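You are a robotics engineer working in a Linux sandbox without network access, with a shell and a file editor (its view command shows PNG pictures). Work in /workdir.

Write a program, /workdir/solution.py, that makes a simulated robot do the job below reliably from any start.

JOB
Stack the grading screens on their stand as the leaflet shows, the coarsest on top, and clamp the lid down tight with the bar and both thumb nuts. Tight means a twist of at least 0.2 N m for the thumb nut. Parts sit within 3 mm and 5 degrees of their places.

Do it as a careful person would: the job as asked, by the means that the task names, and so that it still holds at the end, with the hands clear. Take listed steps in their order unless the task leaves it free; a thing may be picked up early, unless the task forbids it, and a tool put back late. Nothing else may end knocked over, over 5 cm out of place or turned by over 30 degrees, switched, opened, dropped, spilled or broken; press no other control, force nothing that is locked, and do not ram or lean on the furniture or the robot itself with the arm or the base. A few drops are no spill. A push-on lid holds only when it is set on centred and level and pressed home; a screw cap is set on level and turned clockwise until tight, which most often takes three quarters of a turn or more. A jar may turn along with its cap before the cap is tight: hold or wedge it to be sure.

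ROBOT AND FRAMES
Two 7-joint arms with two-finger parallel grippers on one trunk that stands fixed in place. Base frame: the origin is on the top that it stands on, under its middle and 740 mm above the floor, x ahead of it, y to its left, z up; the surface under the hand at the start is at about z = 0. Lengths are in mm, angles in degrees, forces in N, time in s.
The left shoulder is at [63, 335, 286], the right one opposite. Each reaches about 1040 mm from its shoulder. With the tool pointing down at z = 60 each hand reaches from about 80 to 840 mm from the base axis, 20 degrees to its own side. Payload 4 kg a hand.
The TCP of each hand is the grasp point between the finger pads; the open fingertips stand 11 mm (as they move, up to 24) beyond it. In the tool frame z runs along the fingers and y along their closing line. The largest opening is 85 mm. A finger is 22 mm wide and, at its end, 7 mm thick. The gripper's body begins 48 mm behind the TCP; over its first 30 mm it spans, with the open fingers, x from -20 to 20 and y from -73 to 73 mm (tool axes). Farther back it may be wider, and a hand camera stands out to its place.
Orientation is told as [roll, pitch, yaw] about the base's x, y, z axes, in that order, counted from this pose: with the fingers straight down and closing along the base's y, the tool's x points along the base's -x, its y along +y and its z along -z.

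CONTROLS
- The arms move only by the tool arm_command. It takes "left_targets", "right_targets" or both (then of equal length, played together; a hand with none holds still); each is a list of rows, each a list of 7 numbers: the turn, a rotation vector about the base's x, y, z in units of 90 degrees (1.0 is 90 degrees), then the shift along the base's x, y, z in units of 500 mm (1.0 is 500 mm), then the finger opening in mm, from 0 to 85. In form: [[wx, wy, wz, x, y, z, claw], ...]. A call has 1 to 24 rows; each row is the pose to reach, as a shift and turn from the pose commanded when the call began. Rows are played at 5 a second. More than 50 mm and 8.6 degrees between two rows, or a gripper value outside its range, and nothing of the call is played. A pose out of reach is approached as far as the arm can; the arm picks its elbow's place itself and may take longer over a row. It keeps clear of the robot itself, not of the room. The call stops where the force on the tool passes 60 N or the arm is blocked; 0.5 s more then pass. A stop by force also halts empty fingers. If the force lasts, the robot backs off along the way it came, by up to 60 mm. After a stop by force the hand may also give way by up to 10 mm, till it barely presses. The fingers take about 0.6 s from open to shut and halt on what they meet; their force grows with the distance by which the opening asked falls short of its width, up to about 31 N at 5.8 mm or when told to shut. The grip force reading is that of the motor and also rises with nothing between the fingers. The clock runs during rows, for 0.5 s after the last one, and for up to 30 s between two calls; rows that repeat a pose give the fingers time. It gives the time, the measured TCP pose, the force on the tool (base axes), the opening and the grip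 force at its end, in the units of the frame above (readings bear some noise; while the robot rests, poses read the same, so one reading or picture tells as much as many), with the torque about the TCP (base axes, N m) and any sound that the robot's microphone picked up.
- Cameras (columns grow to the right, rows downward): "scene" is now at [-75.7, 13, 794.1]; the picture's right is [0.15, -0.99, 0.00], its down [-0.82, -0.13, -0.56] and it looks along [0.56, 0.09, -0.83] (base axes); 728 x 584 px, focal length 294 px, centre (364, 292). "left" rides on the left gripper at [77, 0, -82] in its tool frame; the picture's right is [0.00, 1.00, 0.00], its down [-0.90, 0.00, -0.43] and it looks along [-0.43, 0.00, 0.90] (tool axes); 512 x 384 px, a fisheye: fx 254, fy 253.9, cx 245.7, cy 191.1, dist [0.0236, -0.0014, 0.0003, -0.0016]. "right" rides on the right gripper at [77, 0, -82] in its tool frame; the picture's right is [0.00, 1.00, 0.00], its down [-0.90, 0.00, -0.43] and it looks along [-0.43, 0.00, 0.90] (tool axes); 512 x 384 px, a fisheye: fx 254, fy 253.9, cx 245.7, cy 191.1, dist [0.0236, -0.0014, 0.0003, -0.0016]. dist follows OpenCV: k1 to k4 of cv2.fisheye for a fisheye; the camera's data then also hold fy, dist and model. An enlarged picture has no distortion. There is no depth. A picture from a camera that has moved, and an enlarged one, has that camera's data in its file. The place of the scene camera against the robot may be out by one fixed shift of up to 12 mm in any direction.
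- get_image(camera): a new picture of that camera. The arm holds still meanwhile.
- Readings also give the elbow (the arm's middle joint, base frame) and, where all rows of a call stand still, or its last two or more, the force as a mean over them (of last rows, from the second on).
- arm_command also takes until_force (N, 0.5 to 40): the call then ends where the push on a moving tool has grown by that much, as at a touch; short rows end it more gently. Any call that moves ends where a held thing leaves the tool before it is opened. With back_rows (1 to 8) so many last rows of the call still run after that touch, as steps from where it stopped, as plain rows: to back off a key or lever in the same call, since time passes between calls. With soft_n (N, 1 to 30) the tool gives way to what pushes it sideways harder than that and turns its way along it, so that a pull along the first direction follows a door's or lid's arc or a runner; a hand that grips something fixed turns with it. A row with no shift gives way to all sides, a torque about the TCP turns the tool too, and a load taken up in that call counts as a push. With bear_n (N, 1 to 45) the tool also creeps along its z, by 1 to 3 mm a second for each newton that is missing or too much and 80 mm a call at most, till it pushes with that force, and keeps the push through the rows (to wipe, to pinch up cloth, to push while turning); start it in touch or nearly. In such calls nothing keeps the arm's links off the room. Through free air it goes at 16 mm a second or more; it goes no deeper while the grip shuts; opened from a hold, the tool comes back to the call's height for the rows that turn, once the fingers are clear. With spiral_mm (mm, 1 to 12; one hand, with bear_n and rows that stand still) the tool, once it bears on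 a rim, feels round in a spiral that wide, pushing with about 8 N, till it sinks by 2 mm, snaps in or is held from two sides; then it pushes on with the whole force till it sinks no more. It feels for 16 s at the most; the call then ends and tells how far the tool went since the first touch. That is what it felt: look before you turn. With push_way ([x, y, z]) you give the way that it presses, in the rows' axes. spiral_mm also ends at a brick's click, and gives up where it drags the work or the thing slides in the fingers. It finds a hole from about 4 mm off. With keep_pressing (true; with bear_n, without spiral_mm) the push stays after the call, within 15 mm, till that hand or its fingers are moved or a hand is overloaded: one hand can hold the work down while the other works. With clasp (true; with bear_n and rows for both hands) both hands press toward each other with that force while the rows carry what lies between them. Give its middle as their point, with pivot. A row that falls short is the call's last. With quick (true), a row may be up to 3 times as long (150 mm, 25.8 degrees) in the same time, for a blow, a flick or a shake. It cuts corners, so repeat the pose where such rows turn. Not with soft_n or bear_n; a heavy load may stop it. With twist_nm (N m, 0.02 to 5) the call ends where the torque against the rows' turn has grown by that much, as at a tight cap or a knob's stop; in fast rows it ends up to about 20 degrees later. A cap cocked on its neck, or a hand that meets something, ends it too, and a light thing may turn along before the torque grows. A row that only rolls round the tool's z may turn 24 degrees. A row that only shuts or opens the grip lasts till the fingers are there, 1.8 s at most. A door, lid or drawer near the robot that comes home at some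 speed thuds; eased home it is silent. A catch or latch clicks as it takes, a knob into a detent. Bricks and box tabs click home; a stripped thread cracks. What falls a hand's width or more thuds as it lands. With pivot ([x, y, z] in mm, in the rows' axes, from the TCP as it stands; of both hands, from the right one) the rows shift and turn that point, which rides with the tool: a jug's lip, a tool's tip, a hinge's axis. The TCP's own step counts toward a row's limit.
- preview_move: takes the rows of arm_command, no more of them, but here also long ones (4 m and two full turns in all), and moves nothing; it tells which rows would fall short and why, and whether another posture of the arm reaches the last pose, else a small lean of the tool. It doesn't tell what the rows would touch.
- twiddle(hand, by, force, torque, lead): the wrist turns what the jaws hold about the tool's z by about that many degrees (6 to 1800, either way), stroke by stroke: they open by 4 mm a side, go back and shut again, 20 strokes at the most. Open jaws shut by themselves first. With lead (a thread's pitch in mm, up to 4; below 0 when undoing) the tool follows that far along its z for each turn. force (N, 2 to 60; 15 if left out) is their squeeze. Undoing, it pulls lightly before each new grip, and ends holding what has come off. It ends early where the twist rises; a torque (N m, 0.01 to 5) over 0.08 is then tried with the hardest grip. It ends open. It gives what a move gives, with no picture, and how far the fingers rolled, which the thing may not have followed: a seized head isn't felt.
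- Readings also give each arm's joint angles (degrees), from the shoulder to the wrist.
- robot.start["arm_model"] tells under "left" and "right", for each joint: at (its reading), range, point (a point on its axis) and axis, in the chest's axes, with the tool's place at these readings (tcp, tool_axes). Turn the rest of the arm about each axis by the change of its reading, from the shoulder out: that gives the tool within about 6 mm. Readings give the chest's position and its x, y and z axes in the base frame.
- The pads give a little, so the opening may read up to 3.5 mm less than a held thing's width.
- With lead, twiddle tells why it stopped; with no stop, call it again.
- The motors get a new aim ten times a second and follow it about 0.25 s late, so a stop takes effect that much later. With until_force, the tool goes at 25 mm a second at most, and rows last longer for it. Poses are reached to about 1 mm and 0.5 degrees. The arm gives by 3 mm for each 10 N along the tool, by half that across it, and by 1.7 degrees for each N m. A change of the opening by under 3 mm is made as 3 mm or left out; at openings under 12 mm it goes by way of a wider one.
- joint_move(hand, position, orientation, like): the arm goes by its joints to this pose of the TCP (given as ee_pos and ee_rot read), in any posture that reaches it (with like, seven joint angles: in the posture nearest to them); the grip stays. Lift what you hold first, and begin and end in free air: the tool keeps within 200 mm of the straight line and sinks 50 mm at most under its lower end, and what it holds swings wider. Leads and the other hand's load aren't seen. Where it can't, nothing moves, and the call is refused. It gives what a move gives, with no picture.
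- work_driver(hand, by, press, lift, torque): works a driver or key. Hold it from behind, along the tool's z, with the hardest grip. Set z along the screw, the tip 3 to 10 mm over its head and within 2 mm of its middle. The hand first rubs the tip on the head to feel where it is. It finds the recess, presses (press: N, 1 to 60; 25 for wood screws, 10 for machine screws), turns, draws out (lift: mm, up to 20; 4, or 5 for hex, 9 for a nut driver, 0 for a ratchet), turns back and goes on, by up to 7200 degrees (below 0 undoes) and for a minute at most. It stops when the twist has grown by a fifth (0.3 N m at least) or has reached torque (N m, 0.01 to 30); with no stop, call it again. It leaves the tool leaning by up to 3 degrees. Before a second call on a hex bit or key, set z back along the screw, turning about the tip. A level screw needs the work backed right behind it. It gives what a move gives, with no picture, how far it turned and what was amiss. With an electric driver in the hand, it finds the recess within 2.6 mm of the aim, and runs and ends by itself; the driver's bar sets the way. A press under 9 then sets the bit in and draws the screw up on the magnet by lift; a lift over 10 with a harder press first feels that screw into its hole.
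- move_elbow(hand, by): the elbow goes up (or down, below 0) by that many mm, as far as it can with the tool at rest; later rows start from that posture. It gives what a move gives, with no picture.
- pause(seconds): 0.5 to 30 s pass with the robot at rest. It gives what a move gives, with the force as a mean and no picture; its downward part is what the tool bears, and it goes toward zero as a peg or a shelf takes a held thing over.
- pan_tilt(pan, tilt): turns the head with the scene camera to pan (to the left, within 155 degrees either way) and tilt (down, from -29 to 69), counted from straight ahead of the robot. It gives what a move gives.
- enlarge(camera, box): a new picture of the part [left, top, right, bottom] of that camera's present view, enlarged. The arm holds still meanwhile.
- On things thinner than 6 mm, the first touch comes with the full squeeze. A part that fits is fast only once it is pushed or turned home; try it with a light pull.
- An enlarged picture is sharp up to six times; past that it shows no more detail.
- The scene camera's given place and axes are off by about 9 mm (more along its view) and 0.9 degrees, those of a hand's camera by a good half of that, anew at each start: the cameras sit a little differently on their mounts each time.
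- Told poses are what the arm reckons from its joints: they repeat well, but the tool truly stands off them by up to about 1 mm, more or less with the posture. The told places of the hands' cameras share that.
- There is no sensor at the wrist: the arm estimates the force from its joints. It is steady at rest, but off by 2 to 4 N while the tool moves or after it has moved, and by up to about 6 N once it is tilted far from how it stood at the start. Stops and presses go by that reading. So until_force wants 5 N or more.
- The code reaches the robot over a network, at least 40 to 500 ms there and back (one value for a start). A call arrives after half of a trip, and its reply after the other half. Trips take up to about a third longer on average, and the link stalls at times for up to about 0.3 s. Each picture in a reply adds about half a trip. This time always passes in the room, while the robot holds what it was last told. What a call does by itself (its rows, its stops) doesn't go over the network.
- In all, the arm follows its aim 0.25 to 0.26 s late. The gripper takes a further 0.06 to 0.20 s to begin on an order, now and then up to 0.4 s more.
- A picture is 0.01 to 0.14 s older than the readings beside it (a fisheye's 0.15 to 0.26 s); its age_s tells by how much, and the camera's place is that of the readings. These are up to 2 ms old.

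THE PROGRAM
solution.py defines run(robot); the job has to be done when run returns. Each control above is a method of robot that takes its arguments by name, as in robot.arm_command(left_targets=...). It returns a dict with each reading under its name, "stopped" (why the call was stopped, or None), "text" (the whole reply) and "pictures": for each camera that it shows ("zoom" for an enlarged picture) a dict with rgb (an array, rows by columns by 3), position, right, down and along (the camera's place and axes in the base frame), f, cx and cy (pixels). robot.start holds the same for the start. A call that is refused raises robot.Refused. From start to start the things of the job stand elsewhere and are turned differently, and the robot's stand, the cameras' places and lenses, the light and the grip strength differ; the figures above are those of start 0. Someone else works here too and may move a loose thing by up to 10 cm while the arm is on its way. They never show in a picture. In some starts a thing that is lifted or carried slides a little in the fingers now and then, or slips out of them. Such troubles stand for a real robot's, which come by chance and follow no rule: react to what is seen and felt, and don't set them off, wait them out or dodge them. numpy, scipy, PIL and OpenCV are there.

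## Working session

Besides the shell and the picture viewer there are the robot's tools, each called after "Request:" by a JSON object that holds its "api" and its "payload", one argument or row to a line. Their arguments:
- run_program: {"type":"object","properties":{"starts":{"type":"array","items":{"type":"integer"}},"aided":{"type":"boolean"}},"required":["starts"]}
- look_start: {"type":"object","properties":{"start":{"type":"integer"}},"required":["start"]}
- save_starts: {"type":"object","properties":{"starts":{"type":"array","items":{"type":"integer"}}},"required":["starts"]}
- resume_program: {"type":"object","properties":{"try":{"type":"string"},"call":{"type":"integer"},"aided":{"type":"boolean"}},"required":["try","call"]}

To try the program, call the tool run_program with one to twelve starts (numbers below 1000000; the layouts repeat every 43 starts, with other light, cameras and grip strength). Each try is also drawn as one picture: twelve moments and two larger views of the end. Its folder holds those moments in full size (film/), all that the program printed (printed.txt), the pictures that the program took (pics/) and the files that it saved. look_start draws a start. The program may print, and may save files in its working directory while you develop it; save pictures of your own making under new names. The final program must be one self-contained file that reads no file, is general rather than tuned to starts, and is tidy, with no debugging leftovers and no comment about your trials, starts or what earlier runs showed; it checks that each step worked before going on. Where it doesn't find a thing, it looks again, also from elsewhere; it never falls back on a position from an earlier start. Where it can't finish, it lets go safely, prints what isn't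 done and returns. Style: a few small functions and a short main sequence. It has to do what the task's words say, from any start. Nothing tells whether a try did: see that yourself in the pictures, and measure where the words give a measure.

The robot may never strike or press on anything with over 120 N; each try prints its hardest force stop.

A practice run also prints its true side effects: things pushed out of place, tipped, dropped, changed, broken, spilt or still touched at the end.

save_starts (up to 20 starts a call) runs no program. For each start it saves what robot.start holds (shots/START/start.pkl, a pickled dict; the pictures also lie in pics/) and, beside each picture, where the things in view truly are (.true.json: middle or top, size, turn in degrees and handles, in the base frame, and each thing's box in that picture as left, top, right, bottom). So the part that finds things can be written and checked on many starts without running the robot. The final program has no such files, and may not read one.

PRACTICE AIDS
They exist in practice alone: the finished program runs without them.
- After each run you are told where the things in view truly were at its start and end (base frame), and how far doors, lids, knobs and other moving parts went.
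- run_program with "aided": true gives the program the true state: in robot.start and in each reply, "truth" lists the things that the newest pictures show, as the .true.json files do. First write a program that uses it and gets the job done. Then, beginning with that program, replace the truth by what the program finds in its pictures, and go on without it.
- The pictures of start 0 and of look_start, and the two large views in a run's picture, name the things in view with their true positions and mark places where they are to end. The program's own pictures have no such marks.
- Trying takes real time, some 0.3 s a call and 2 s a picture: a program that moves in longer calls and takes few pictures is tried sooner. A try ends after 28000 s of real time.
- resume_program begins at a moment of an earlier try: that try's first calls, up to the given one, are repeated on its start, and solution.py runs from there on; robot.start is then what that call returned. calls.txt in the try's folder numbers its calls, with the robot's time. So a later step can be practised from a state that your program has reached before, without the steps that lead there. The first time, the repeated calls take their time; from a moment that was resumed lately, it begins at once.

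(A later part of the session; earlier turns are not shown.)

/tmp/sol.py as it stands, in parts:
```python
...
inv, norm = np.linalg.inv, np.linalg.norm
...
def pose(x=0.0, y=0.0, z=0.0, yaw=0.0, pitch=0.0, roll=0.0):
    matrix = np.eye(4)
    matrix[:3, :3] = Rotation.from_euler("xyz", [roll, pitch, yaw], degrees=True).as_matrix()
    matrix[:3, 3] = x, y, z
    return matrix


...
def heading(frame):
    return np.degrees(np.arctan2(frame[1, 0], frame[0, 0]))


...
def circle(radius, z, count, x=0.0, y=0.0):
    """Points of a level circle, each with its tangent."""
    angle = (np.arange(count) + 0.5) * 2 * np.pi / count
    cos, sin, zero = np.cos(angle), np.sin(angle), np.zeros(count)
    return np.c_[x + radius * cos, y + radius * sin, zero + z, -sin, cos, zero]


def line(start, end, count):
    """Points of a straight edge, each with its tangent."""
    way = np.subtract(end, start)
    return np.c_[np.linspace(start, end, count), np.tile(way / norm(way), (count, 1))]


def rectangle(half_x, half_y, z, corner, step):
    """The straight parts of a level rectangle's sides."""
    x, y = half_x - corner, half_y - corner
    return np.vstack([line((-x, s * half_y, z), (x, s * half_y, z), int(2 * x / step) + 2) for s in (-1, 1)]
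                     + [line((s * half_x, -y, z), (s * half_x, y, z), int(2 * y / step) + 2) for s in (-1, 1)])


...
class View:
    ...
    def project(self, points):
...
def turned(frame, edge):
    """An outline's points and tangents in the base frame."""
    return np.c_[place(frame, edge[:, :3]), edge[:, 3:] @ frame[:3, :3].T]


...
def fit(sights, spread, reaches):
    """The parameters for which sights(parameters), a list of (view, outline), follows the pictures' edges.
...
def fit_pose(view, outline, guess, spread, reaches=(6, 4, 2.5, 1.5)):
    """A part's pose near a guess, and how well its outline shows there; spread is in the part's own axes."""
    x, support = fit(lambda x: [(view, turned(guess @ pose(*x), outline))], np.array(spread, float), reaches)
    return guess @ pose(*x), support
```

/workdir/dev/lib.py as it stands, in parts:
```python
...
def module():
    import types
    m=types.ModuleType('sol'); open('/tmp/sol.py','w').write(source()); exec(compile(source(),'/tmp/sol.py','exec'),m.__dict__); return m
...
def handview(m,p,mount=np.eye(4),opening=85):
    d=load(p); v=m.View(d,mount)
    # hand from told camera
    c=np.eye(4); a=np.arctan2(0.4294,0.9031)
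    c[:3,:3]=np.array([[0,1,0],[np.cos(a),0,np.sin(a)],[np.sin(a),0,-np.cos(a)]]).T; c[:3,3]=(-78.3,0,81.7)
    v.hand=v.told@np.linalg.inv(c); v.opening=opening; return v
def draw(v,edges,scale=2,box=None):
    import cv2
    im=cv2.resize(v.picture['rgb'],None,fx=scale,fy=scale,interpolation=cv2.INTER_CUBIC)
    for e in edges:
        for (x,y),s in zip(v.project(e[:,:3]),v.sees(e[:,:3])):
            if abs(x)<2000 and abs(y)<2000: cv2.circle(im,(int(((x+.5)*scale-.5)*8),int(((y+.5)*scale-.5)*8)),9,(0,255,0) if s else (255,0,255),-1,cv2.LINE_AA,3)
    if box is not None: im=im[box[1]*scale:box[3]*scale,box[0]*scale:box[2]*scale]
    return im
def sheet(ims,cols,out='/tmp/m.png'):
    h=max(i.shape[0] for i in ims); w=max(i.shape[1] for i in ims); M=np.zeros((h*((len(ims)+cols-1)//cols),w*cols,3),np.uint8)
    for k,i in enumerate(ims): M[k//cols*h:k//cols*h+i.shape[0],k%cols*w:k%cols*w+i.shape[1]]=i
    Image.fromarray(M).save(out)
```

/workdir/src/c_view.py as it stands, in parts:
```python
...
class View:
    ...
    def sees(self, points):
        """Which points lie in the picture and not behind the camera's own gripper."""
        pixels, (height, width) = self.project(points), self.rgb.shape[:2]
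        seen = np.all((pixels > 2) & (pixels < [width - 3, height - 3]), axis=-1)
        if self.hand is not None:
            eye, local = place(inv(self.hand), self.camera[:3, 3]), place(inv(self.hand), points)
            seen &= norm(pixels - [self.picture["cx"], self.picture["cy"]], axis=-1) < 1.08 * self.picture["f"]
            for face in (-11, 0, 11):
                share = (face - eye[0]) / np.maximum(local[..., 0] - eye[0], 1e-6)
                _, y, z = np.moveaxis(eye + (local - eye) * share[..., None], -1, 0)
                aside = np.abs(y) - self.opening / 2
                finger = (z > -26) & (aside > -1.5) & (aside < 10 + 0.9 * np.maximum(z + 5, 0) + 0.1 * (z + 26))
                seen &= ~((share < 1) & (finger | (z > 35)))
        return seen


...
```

View /tmp/m.png

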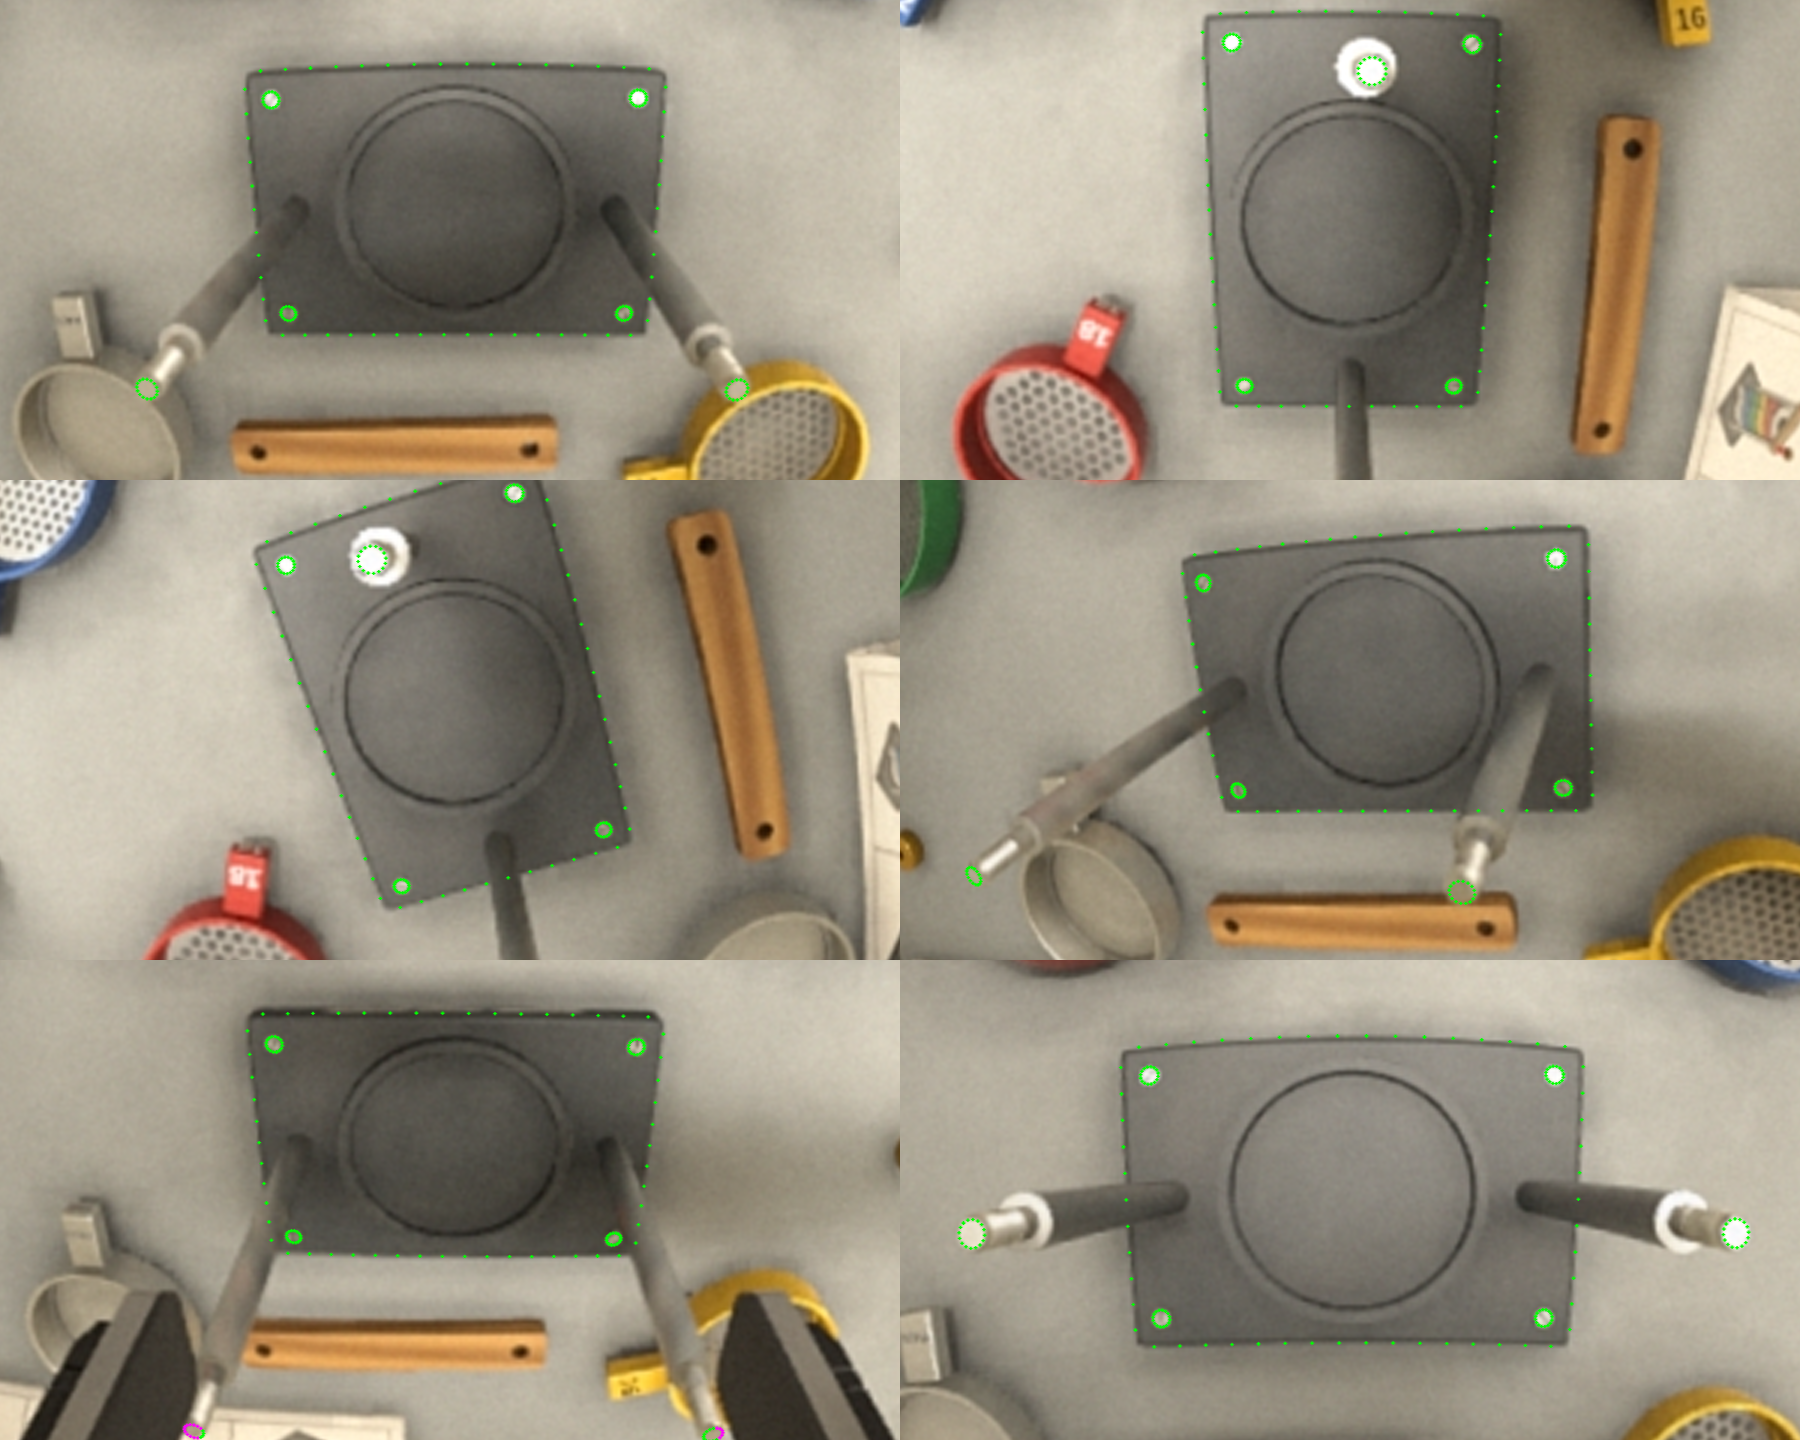

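```bash
cd /workdir && cat > /tmp/t3.py <<'E'
import sys,time; sys.path.insert(0,'dev')
from lib import *
import cv2
m=module()
M=m.pose(-1.1,-3.95,2.45,-0.08,-0.13,-0.13)
ims=[]
for f in sorted(glob.glob('runs/00[679]*/pics/*left.png')+glob.glob('runs/010*/pics/*left.png')):
  if '000_' in f: continue
  v=handview(m,f,M); im=cv2.resize(v.picture['rgb'],None,fx=.5,fy=.5,interpolation=cv2.INTER_AREA)
  cv2.putText(im,f[5:8]+'/'+f[-12:-9]+' %.0f %.0f %.0f y%.0f'%(*v.hand[:3,3],m.heading(v.hand)),(2,12),0,.45,(0,255,255),1); ims.append(im)
sheet(ims,8)
E
python /tmp/t3.py
```

```text
(no output)
```

View /tmp/m.png

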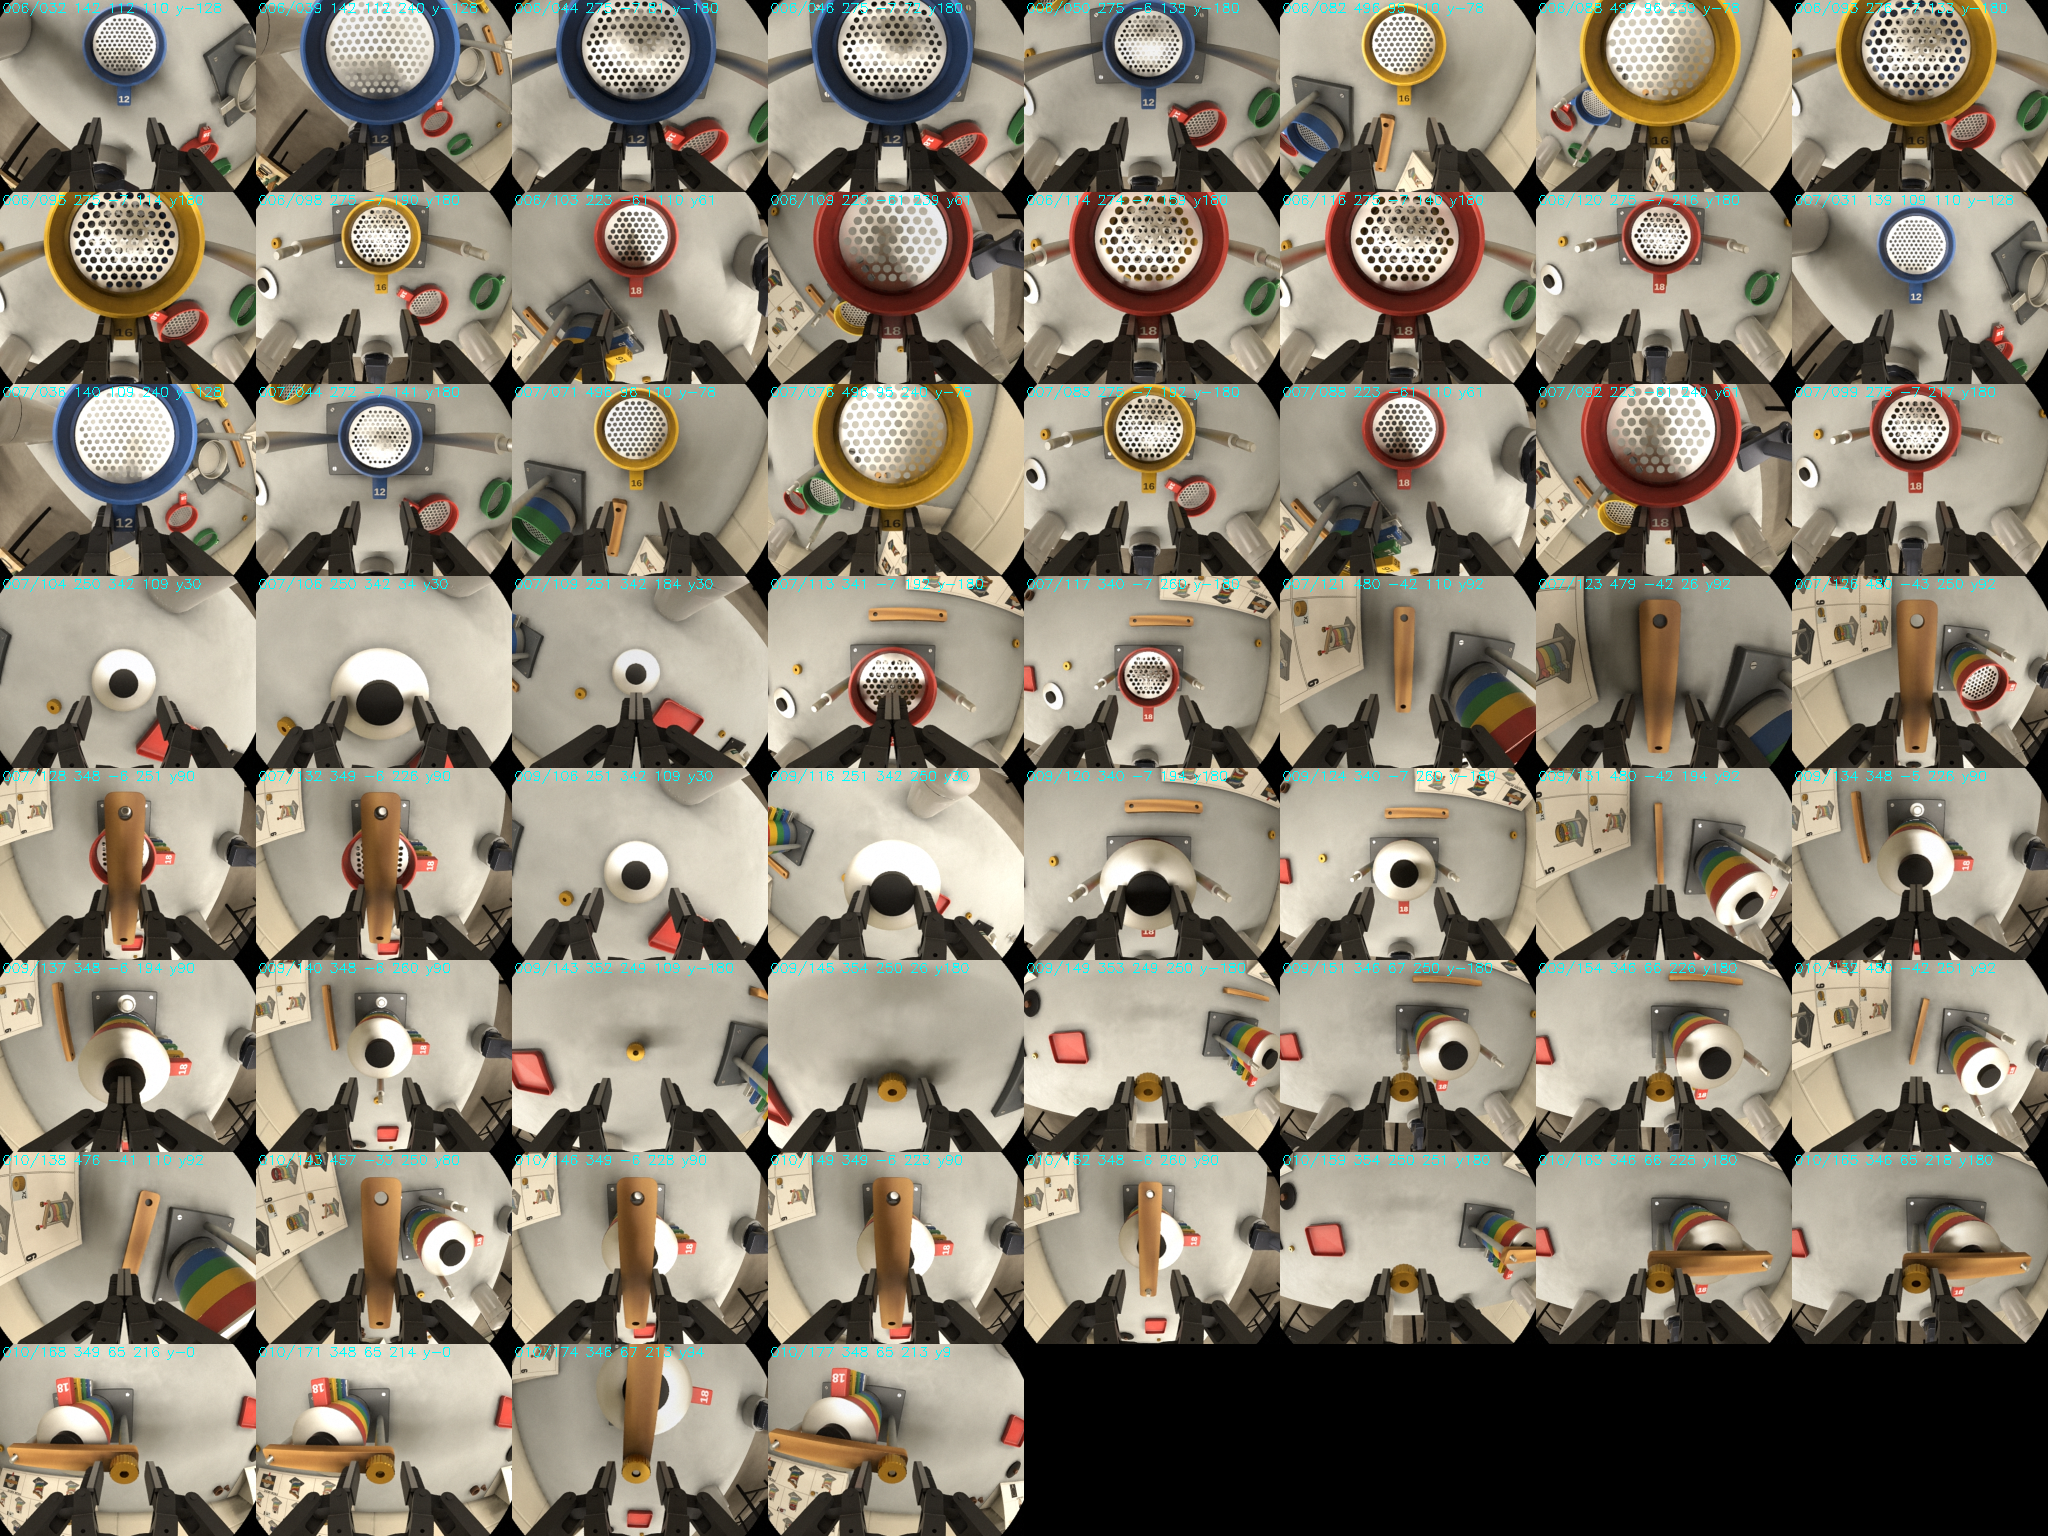

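```bash
cd /workdir && cat > /tmp/t3.py <<'E'
import sys,time; sys.path.insert(0,'dev')
from lib import *
import cv2
m=module()
M=m.pose(-1.1,-3.95,2.45,-0.08,-0.13,-0.13)
def V(k,op):
    r,n=k.split('/'); v=handview(m,f'runs/{r}_start0/pics/{n}_left.png',M,op); v.white=np.array([160,160,150.]); return v
def joint(items,outline,nd,sp=1.5):
    vs=[V(k,op) for k,op,_ in items]
    G=[m.fit_pose(v,outline(np.zeros(nd)),g,[4,4,.01,3,.01,.01],(10,6,4,2.5))[0] for v,(_,_,g) in zip(vs,items)]
    def sights(x): return [(v,m.turned(g@m.pose(x[nd+3*i],x[nd+3*i+1],0,x[nd+3*i+2]),outline(x[:nd]))) for i,(v,g) in enumerate(zip(vs,G))]
    x,s=m.fit(sights,np.array([sp]*nd+[1,1,1]*len(vs)),(4,3,2,1.5)); print('dims',x[:nd],s)
    for i,g in enumerate(G): P=g@m.pose(x[nd+3*i],x[nd+3*i+1],0,x[nd+3*i+2]); print('   ',items[i][0],P[:3,3],round(m.heading(P),1))
    return sights(x)
def box(v,e,w=320,h=240):
    p=v.project(e[:,:3]); p=((p.max(0)+p.min(0))/2).astype(int); x=int(np.clip(p[0]-w/2,0,512-w)); y=int(np.clip(p[1]-h/2,0,384-h)); return x,y,x+w,y+h
P=m.pose
ring=lambda d:np.vstack([m.circle(51.5+d[0],32+d[1],60),m.circle(43+d[2],7+d[3],60),m.line((58,-10-d[4],20+d[5]),(83,-10-d[4],20+d[5]),8),m.line((58,10+d[4],20+d[5]),(83,10+d[4],20+d[5]),8),m.line((86.5+d[6],-7,20+d[5]),(86.5+d[6],7,20+d[5]),5)])
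S=joint([('006/032',45,P(186,168,0,-128)),('006/046',20,P(347,-9,42,180)),('006/050',40,P(347,-9,42,180)),('006/082',45,P(480,165,0,-78)),('007/083',40,P(347,-9,94,180)),('007/099',40,P(347,-9,120,180)),('007/113',0,P(347,-9,120,180)),('007/117',60,P(347,-9,120,180))],ring,7)
ims=[draw(v,[e],2,box(v,e)) for v,e in (S[0],S[1],S[6])]
lid=lambda d:np.vstack([m.circle(22+d[0],24+d[1],40),m.circle(52+d[2],9+d[3],60)])
S=joint([('007/104',65,P(244,337)),('007/106',65,P(244,337)),('007/109',0,P(244,337)),('009/124',60,P(347,-9,146)),('009/137',0,P(347,-9,146)),('009/151',28,P(347,-9,146))],lid,4)
ims+=[draw(v,[e],2,box(v,e)) for v,e in (S[0],S[1],S[3])]
bar=lambda d:np.vstack([m.rectangle(89+d[0],14+d[1],14+d[2],7,5),m.circle(5.3+d[3],14+d[4],16,-74-d[5]),m.circle(5.3+d[3],14+d[4],16,74+d[5])])
S=joint([('007/121',50,P(479,-45,0,92)),('007/123',50,P(479,-45,0,92)),('010/152',45,P(347,-9,170,90))],bar,6)
ims+=[draw(v,[e],2,box(v,e,320,350)) for v,e in S]
nut=lambda d:np.vstack([m.circle(13.5+d[0],14+d[1],36),m.circle(4+d[2],14+d[1],16)])
S=joint([('009/143',50,P(354,248)),('009/145',50,P(354,248))],nut,3)
ims+=[draw(v,[e],6,box(v,e,106,80)) for v,e in S]
v=V('010/159',27); g,s=m.fit_pose(v,nut(np.zeros(3)),v.hand@P(0,0,-26),[3,1,3,.01,3,1]); print(np.linalg.inv(v.hand)@g,s); e=m.turned(g,nut(np.zeros(3))); ims+=[draw(v,[e],6,box(v,e,106,80))]
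sheet(ims[:6]+ims[9:],3); sheet(ims[6:9],3,'/tmp/m2.png')
E
python /tmp/t3.py
```

```text
dims [ 1.35 -1.71  2.74 -4.72  0.33 -5.09  4.45] 0.9460274401387906
    006/032 [185.82 168.74  -0.  ] -128.2
    006/046 [347.5   -9.07  42.  ] 179.4
    006/050 [348.69  -6.58  42.  ] -179.8
    006/082 [480.57 166.1    0.  ] -77.7
    007/083 [347.68  -7.9   94.  ] 179.8
    007/099 [348.77  -6.99 120.  ] -180.0
    007/113 [348.47  -7.23 120.  ] -178.6
    007/117 [348.58  -7.06 120.  ] -179.9
dims [-0.34  0.   -0.2   1.76] 0.9434264976069247
    007/104 [244.96 338.43   0.  ] -0.0
    007/106 [244.75 338.17   0.  ] 0.0
    007/109 [245.29 339.99  -0.  ] -0.4
    009/124 [348.69  -7.01 146.  ] 0.0
    009/137 [348.66  -8.42 146.  ] -0.0
    009/151 [349.21  -6.97 146.  ] -0.1
dims [-0.27 -0.16  1.45 -0.37  1.04  0.03] 0.9572847585246715
    007/121 [480.39 -44.16  -0.  ] 91.5
    007/123 [480.1  -44.58   0.  ] 91.5
    010/152 [346.98  -9.13 170.  ] 89.7
dims [ 0.42 -0.28  0.02] 0.8402971218758305
    009/143 [354.74 250.06   0.  ] -0.0
    009/145 [354.55 249.88  -0.  ] 0.2
[[  1.     0.     0.02   0.19]
 [ -0.     1.    -0.01  -0.19]
 [ -0.02   0.01   1.   -27.18]
 [  0.     0.     0.     1.  ]] 0.9782988958168962
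```

View /tmp/m.png

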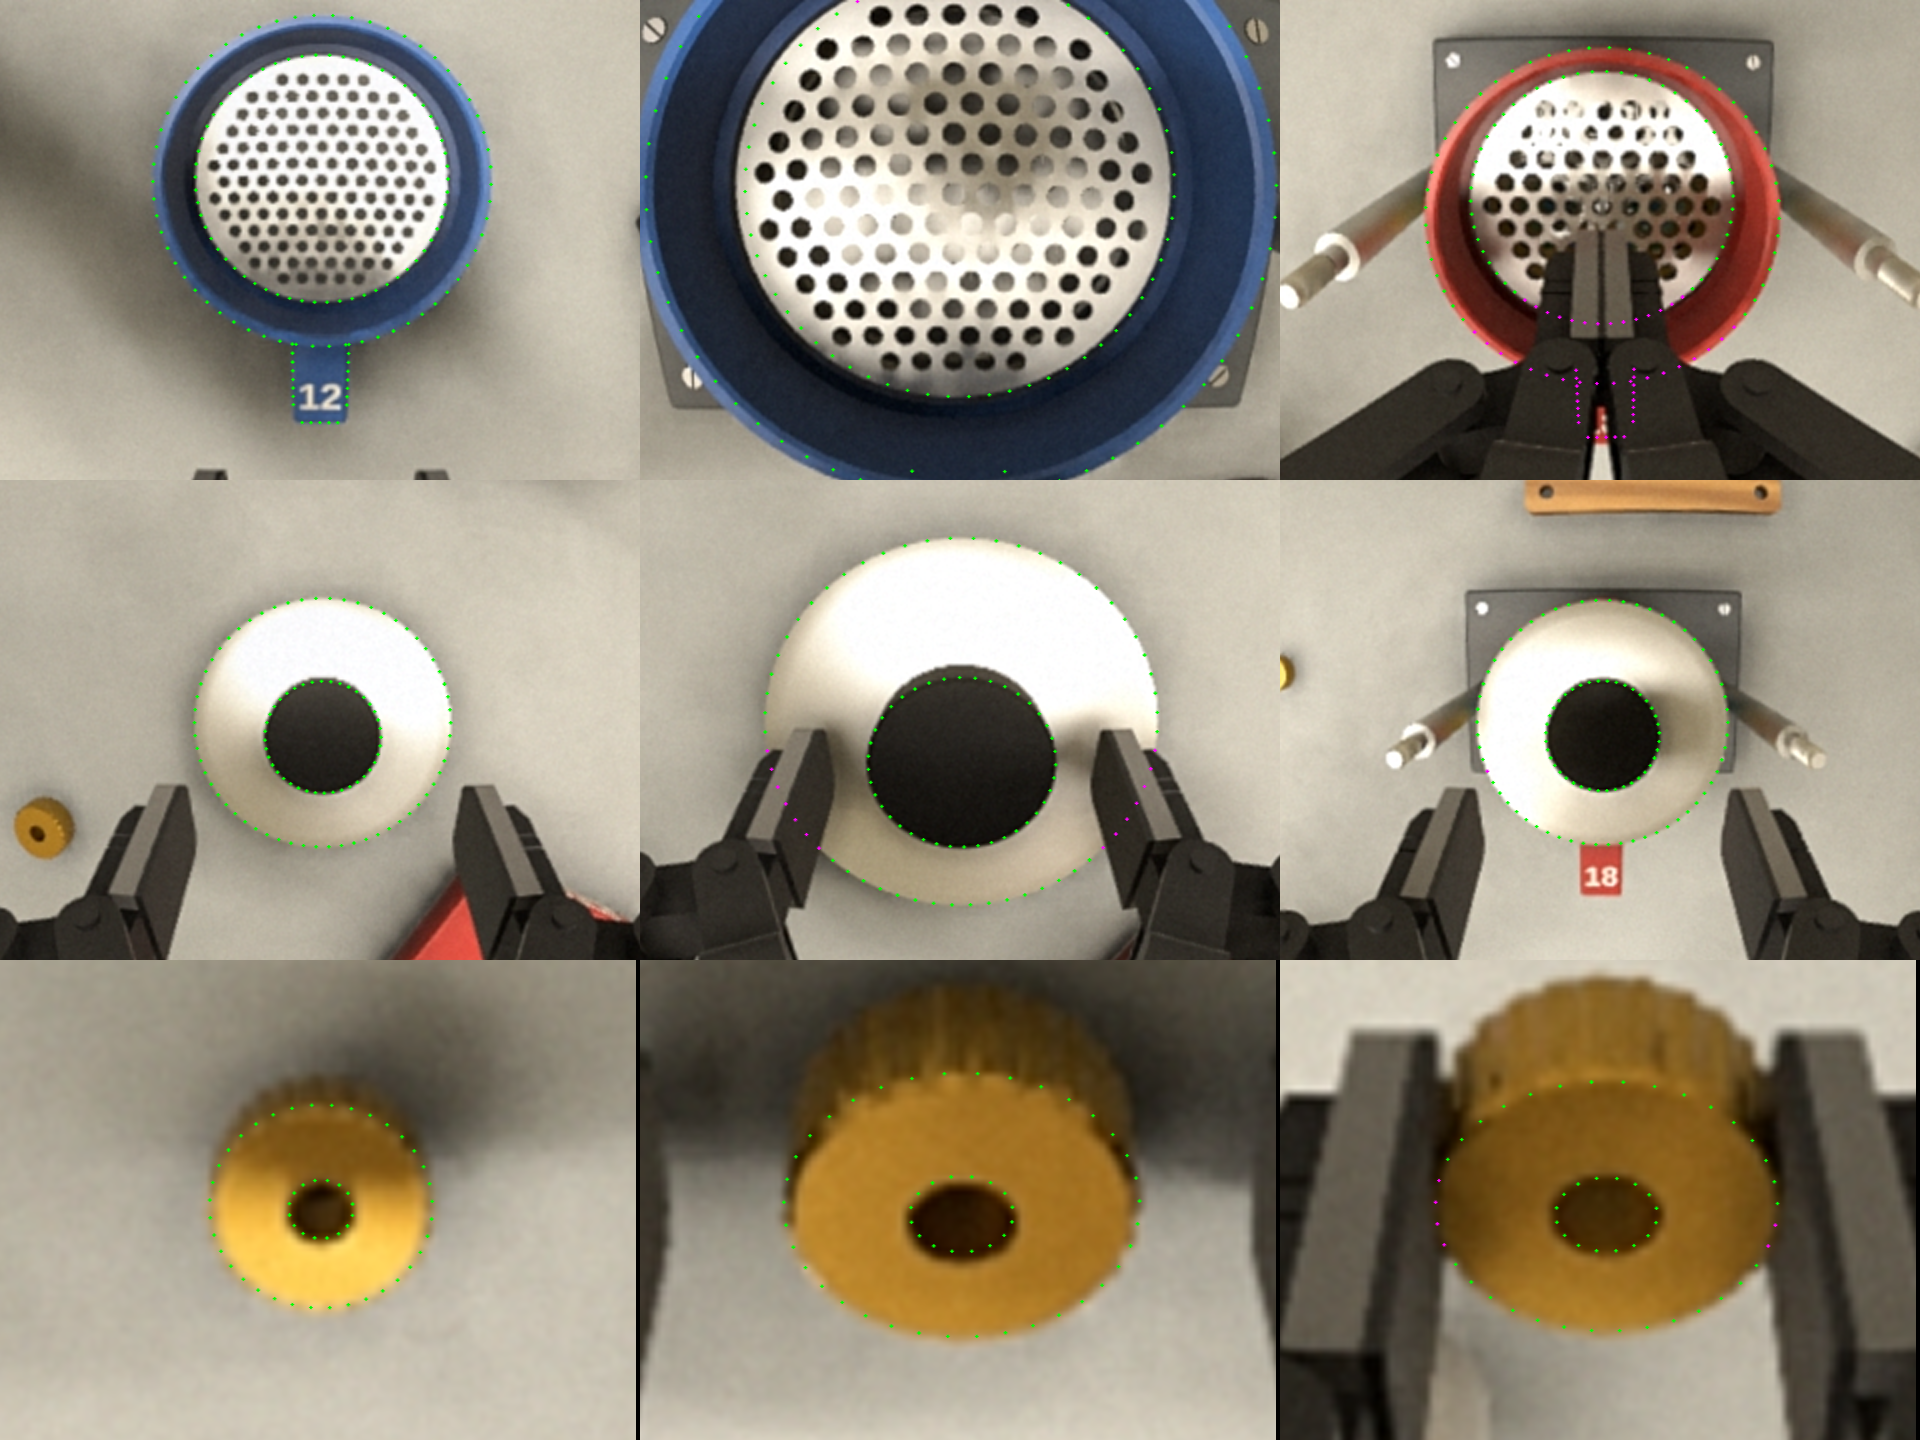

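View /tmp/m2.png

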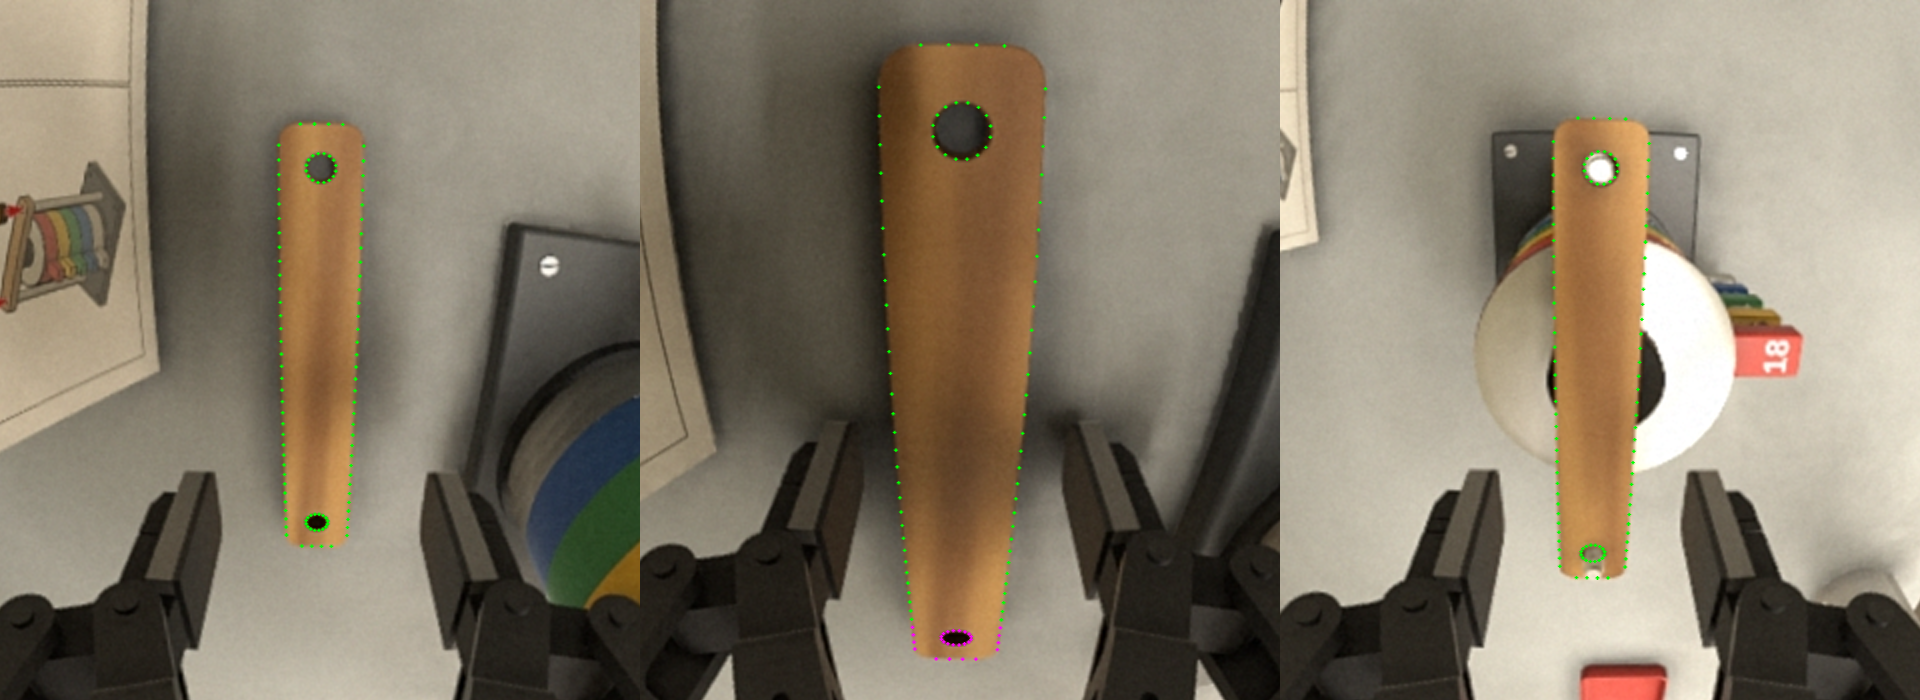

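```bash
cd /workdir && sed -i 's/(z > 35)/(z > 44)/' src/c_view.py && python - <<'E'
s=open('/tmp/t3.py').read()
head=s[:s.index('ring=lambda')]
open('/tmp/t4.py','w').write(head+'''
ring=lambda d:np.vstack([m.circle(52+d[0],32+d[1],60),m.circle(44.7+d[2],4.5+d[3],60),m.line((60,-10-d[4],20+d[5]),(83,-10-d[4],20+d[5]),8),m.line((60,10+d[4],20+d[5]),(83,10+d[4],20+d[5]),8),m.line((88+d[6],-7,20+d[5]),(88+d[6],7,20+d[5]),5)])
S=joint([('006/032',45,P(186,168,0,-128)),('006/046',20,P(348,-7,42,180)),('006/095',20,P(348,-7,84,180)),('006/050',40,P(347,-9,42,180)),('006/082',45,P(480,165,0,-78)),('007/083',40,P(347,-9,94,180)),('007/099',40,P(347,-9,120,180)),('007/113',0,P(347,-9,120,180)),('007/117',60,P(347,-9,120,180))],ring,7)
ims=[draw(v,[e],2,box(v,e,400,330)) for v,e in (S[1],S[2])]
for k in ('014','021'):
    v=handview(m,f'runs/006_start0/pics/{k}_right.png',np.eye(4),20); v.white=np.array([160,160,150.])
    g,s=m.fit_pose(v,ring(np.zeros(7)),v.hand@P(-71,0,-29),[4,4,4,2,2,1],(14,8,4,2.5,1.5)); print((np.linalg.inv(v.hand)@g)[:3],s); e=m.turned(g,ring(np.zeros(7))); ims+=[draw(v,[e],2,box(v,e,400,330))]
sheet(ims,2)
''')
E
python /tmp/t4.py
```

```text
dims [ 0.64 -1.06  1.02 -2.3  -0.14  2.27 -1.41] 0.9528541298703518
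    006/032 [185.82 168.75   0.01] -128.2
    006/046 [347.94  -7.5   43.54] -179.8
    006/095 [346.99  -7.78  84.  ] 179.3
    006/050 [348.72  -6.59  42.01] -179.9
    006/082 [480.56 166.12   0.01] -77.7
    007/083 [347.71  -7.9   94.  ] 179.7
    007/099 [348.79  -6.99 120.01] 180.0
    007/113 [348.59  -7.22 120.  ] -173.6
    007/117 [348.69  -7.06 120.  ] -179.9
[[  1.    -0.05   0.07 -70.7 ]
 [  0.06   1.    -0.07  -1.5 ]
 [ -0.06   0.08   0.99 -30.92]] 0.5317628989447339
[[  1.    -0.     0.01 -75.24]
 [  0.     1.     0.01  -3.63]
 [ -0.01  -0.01   1.   -30.62]] 0.8768761311630413
```

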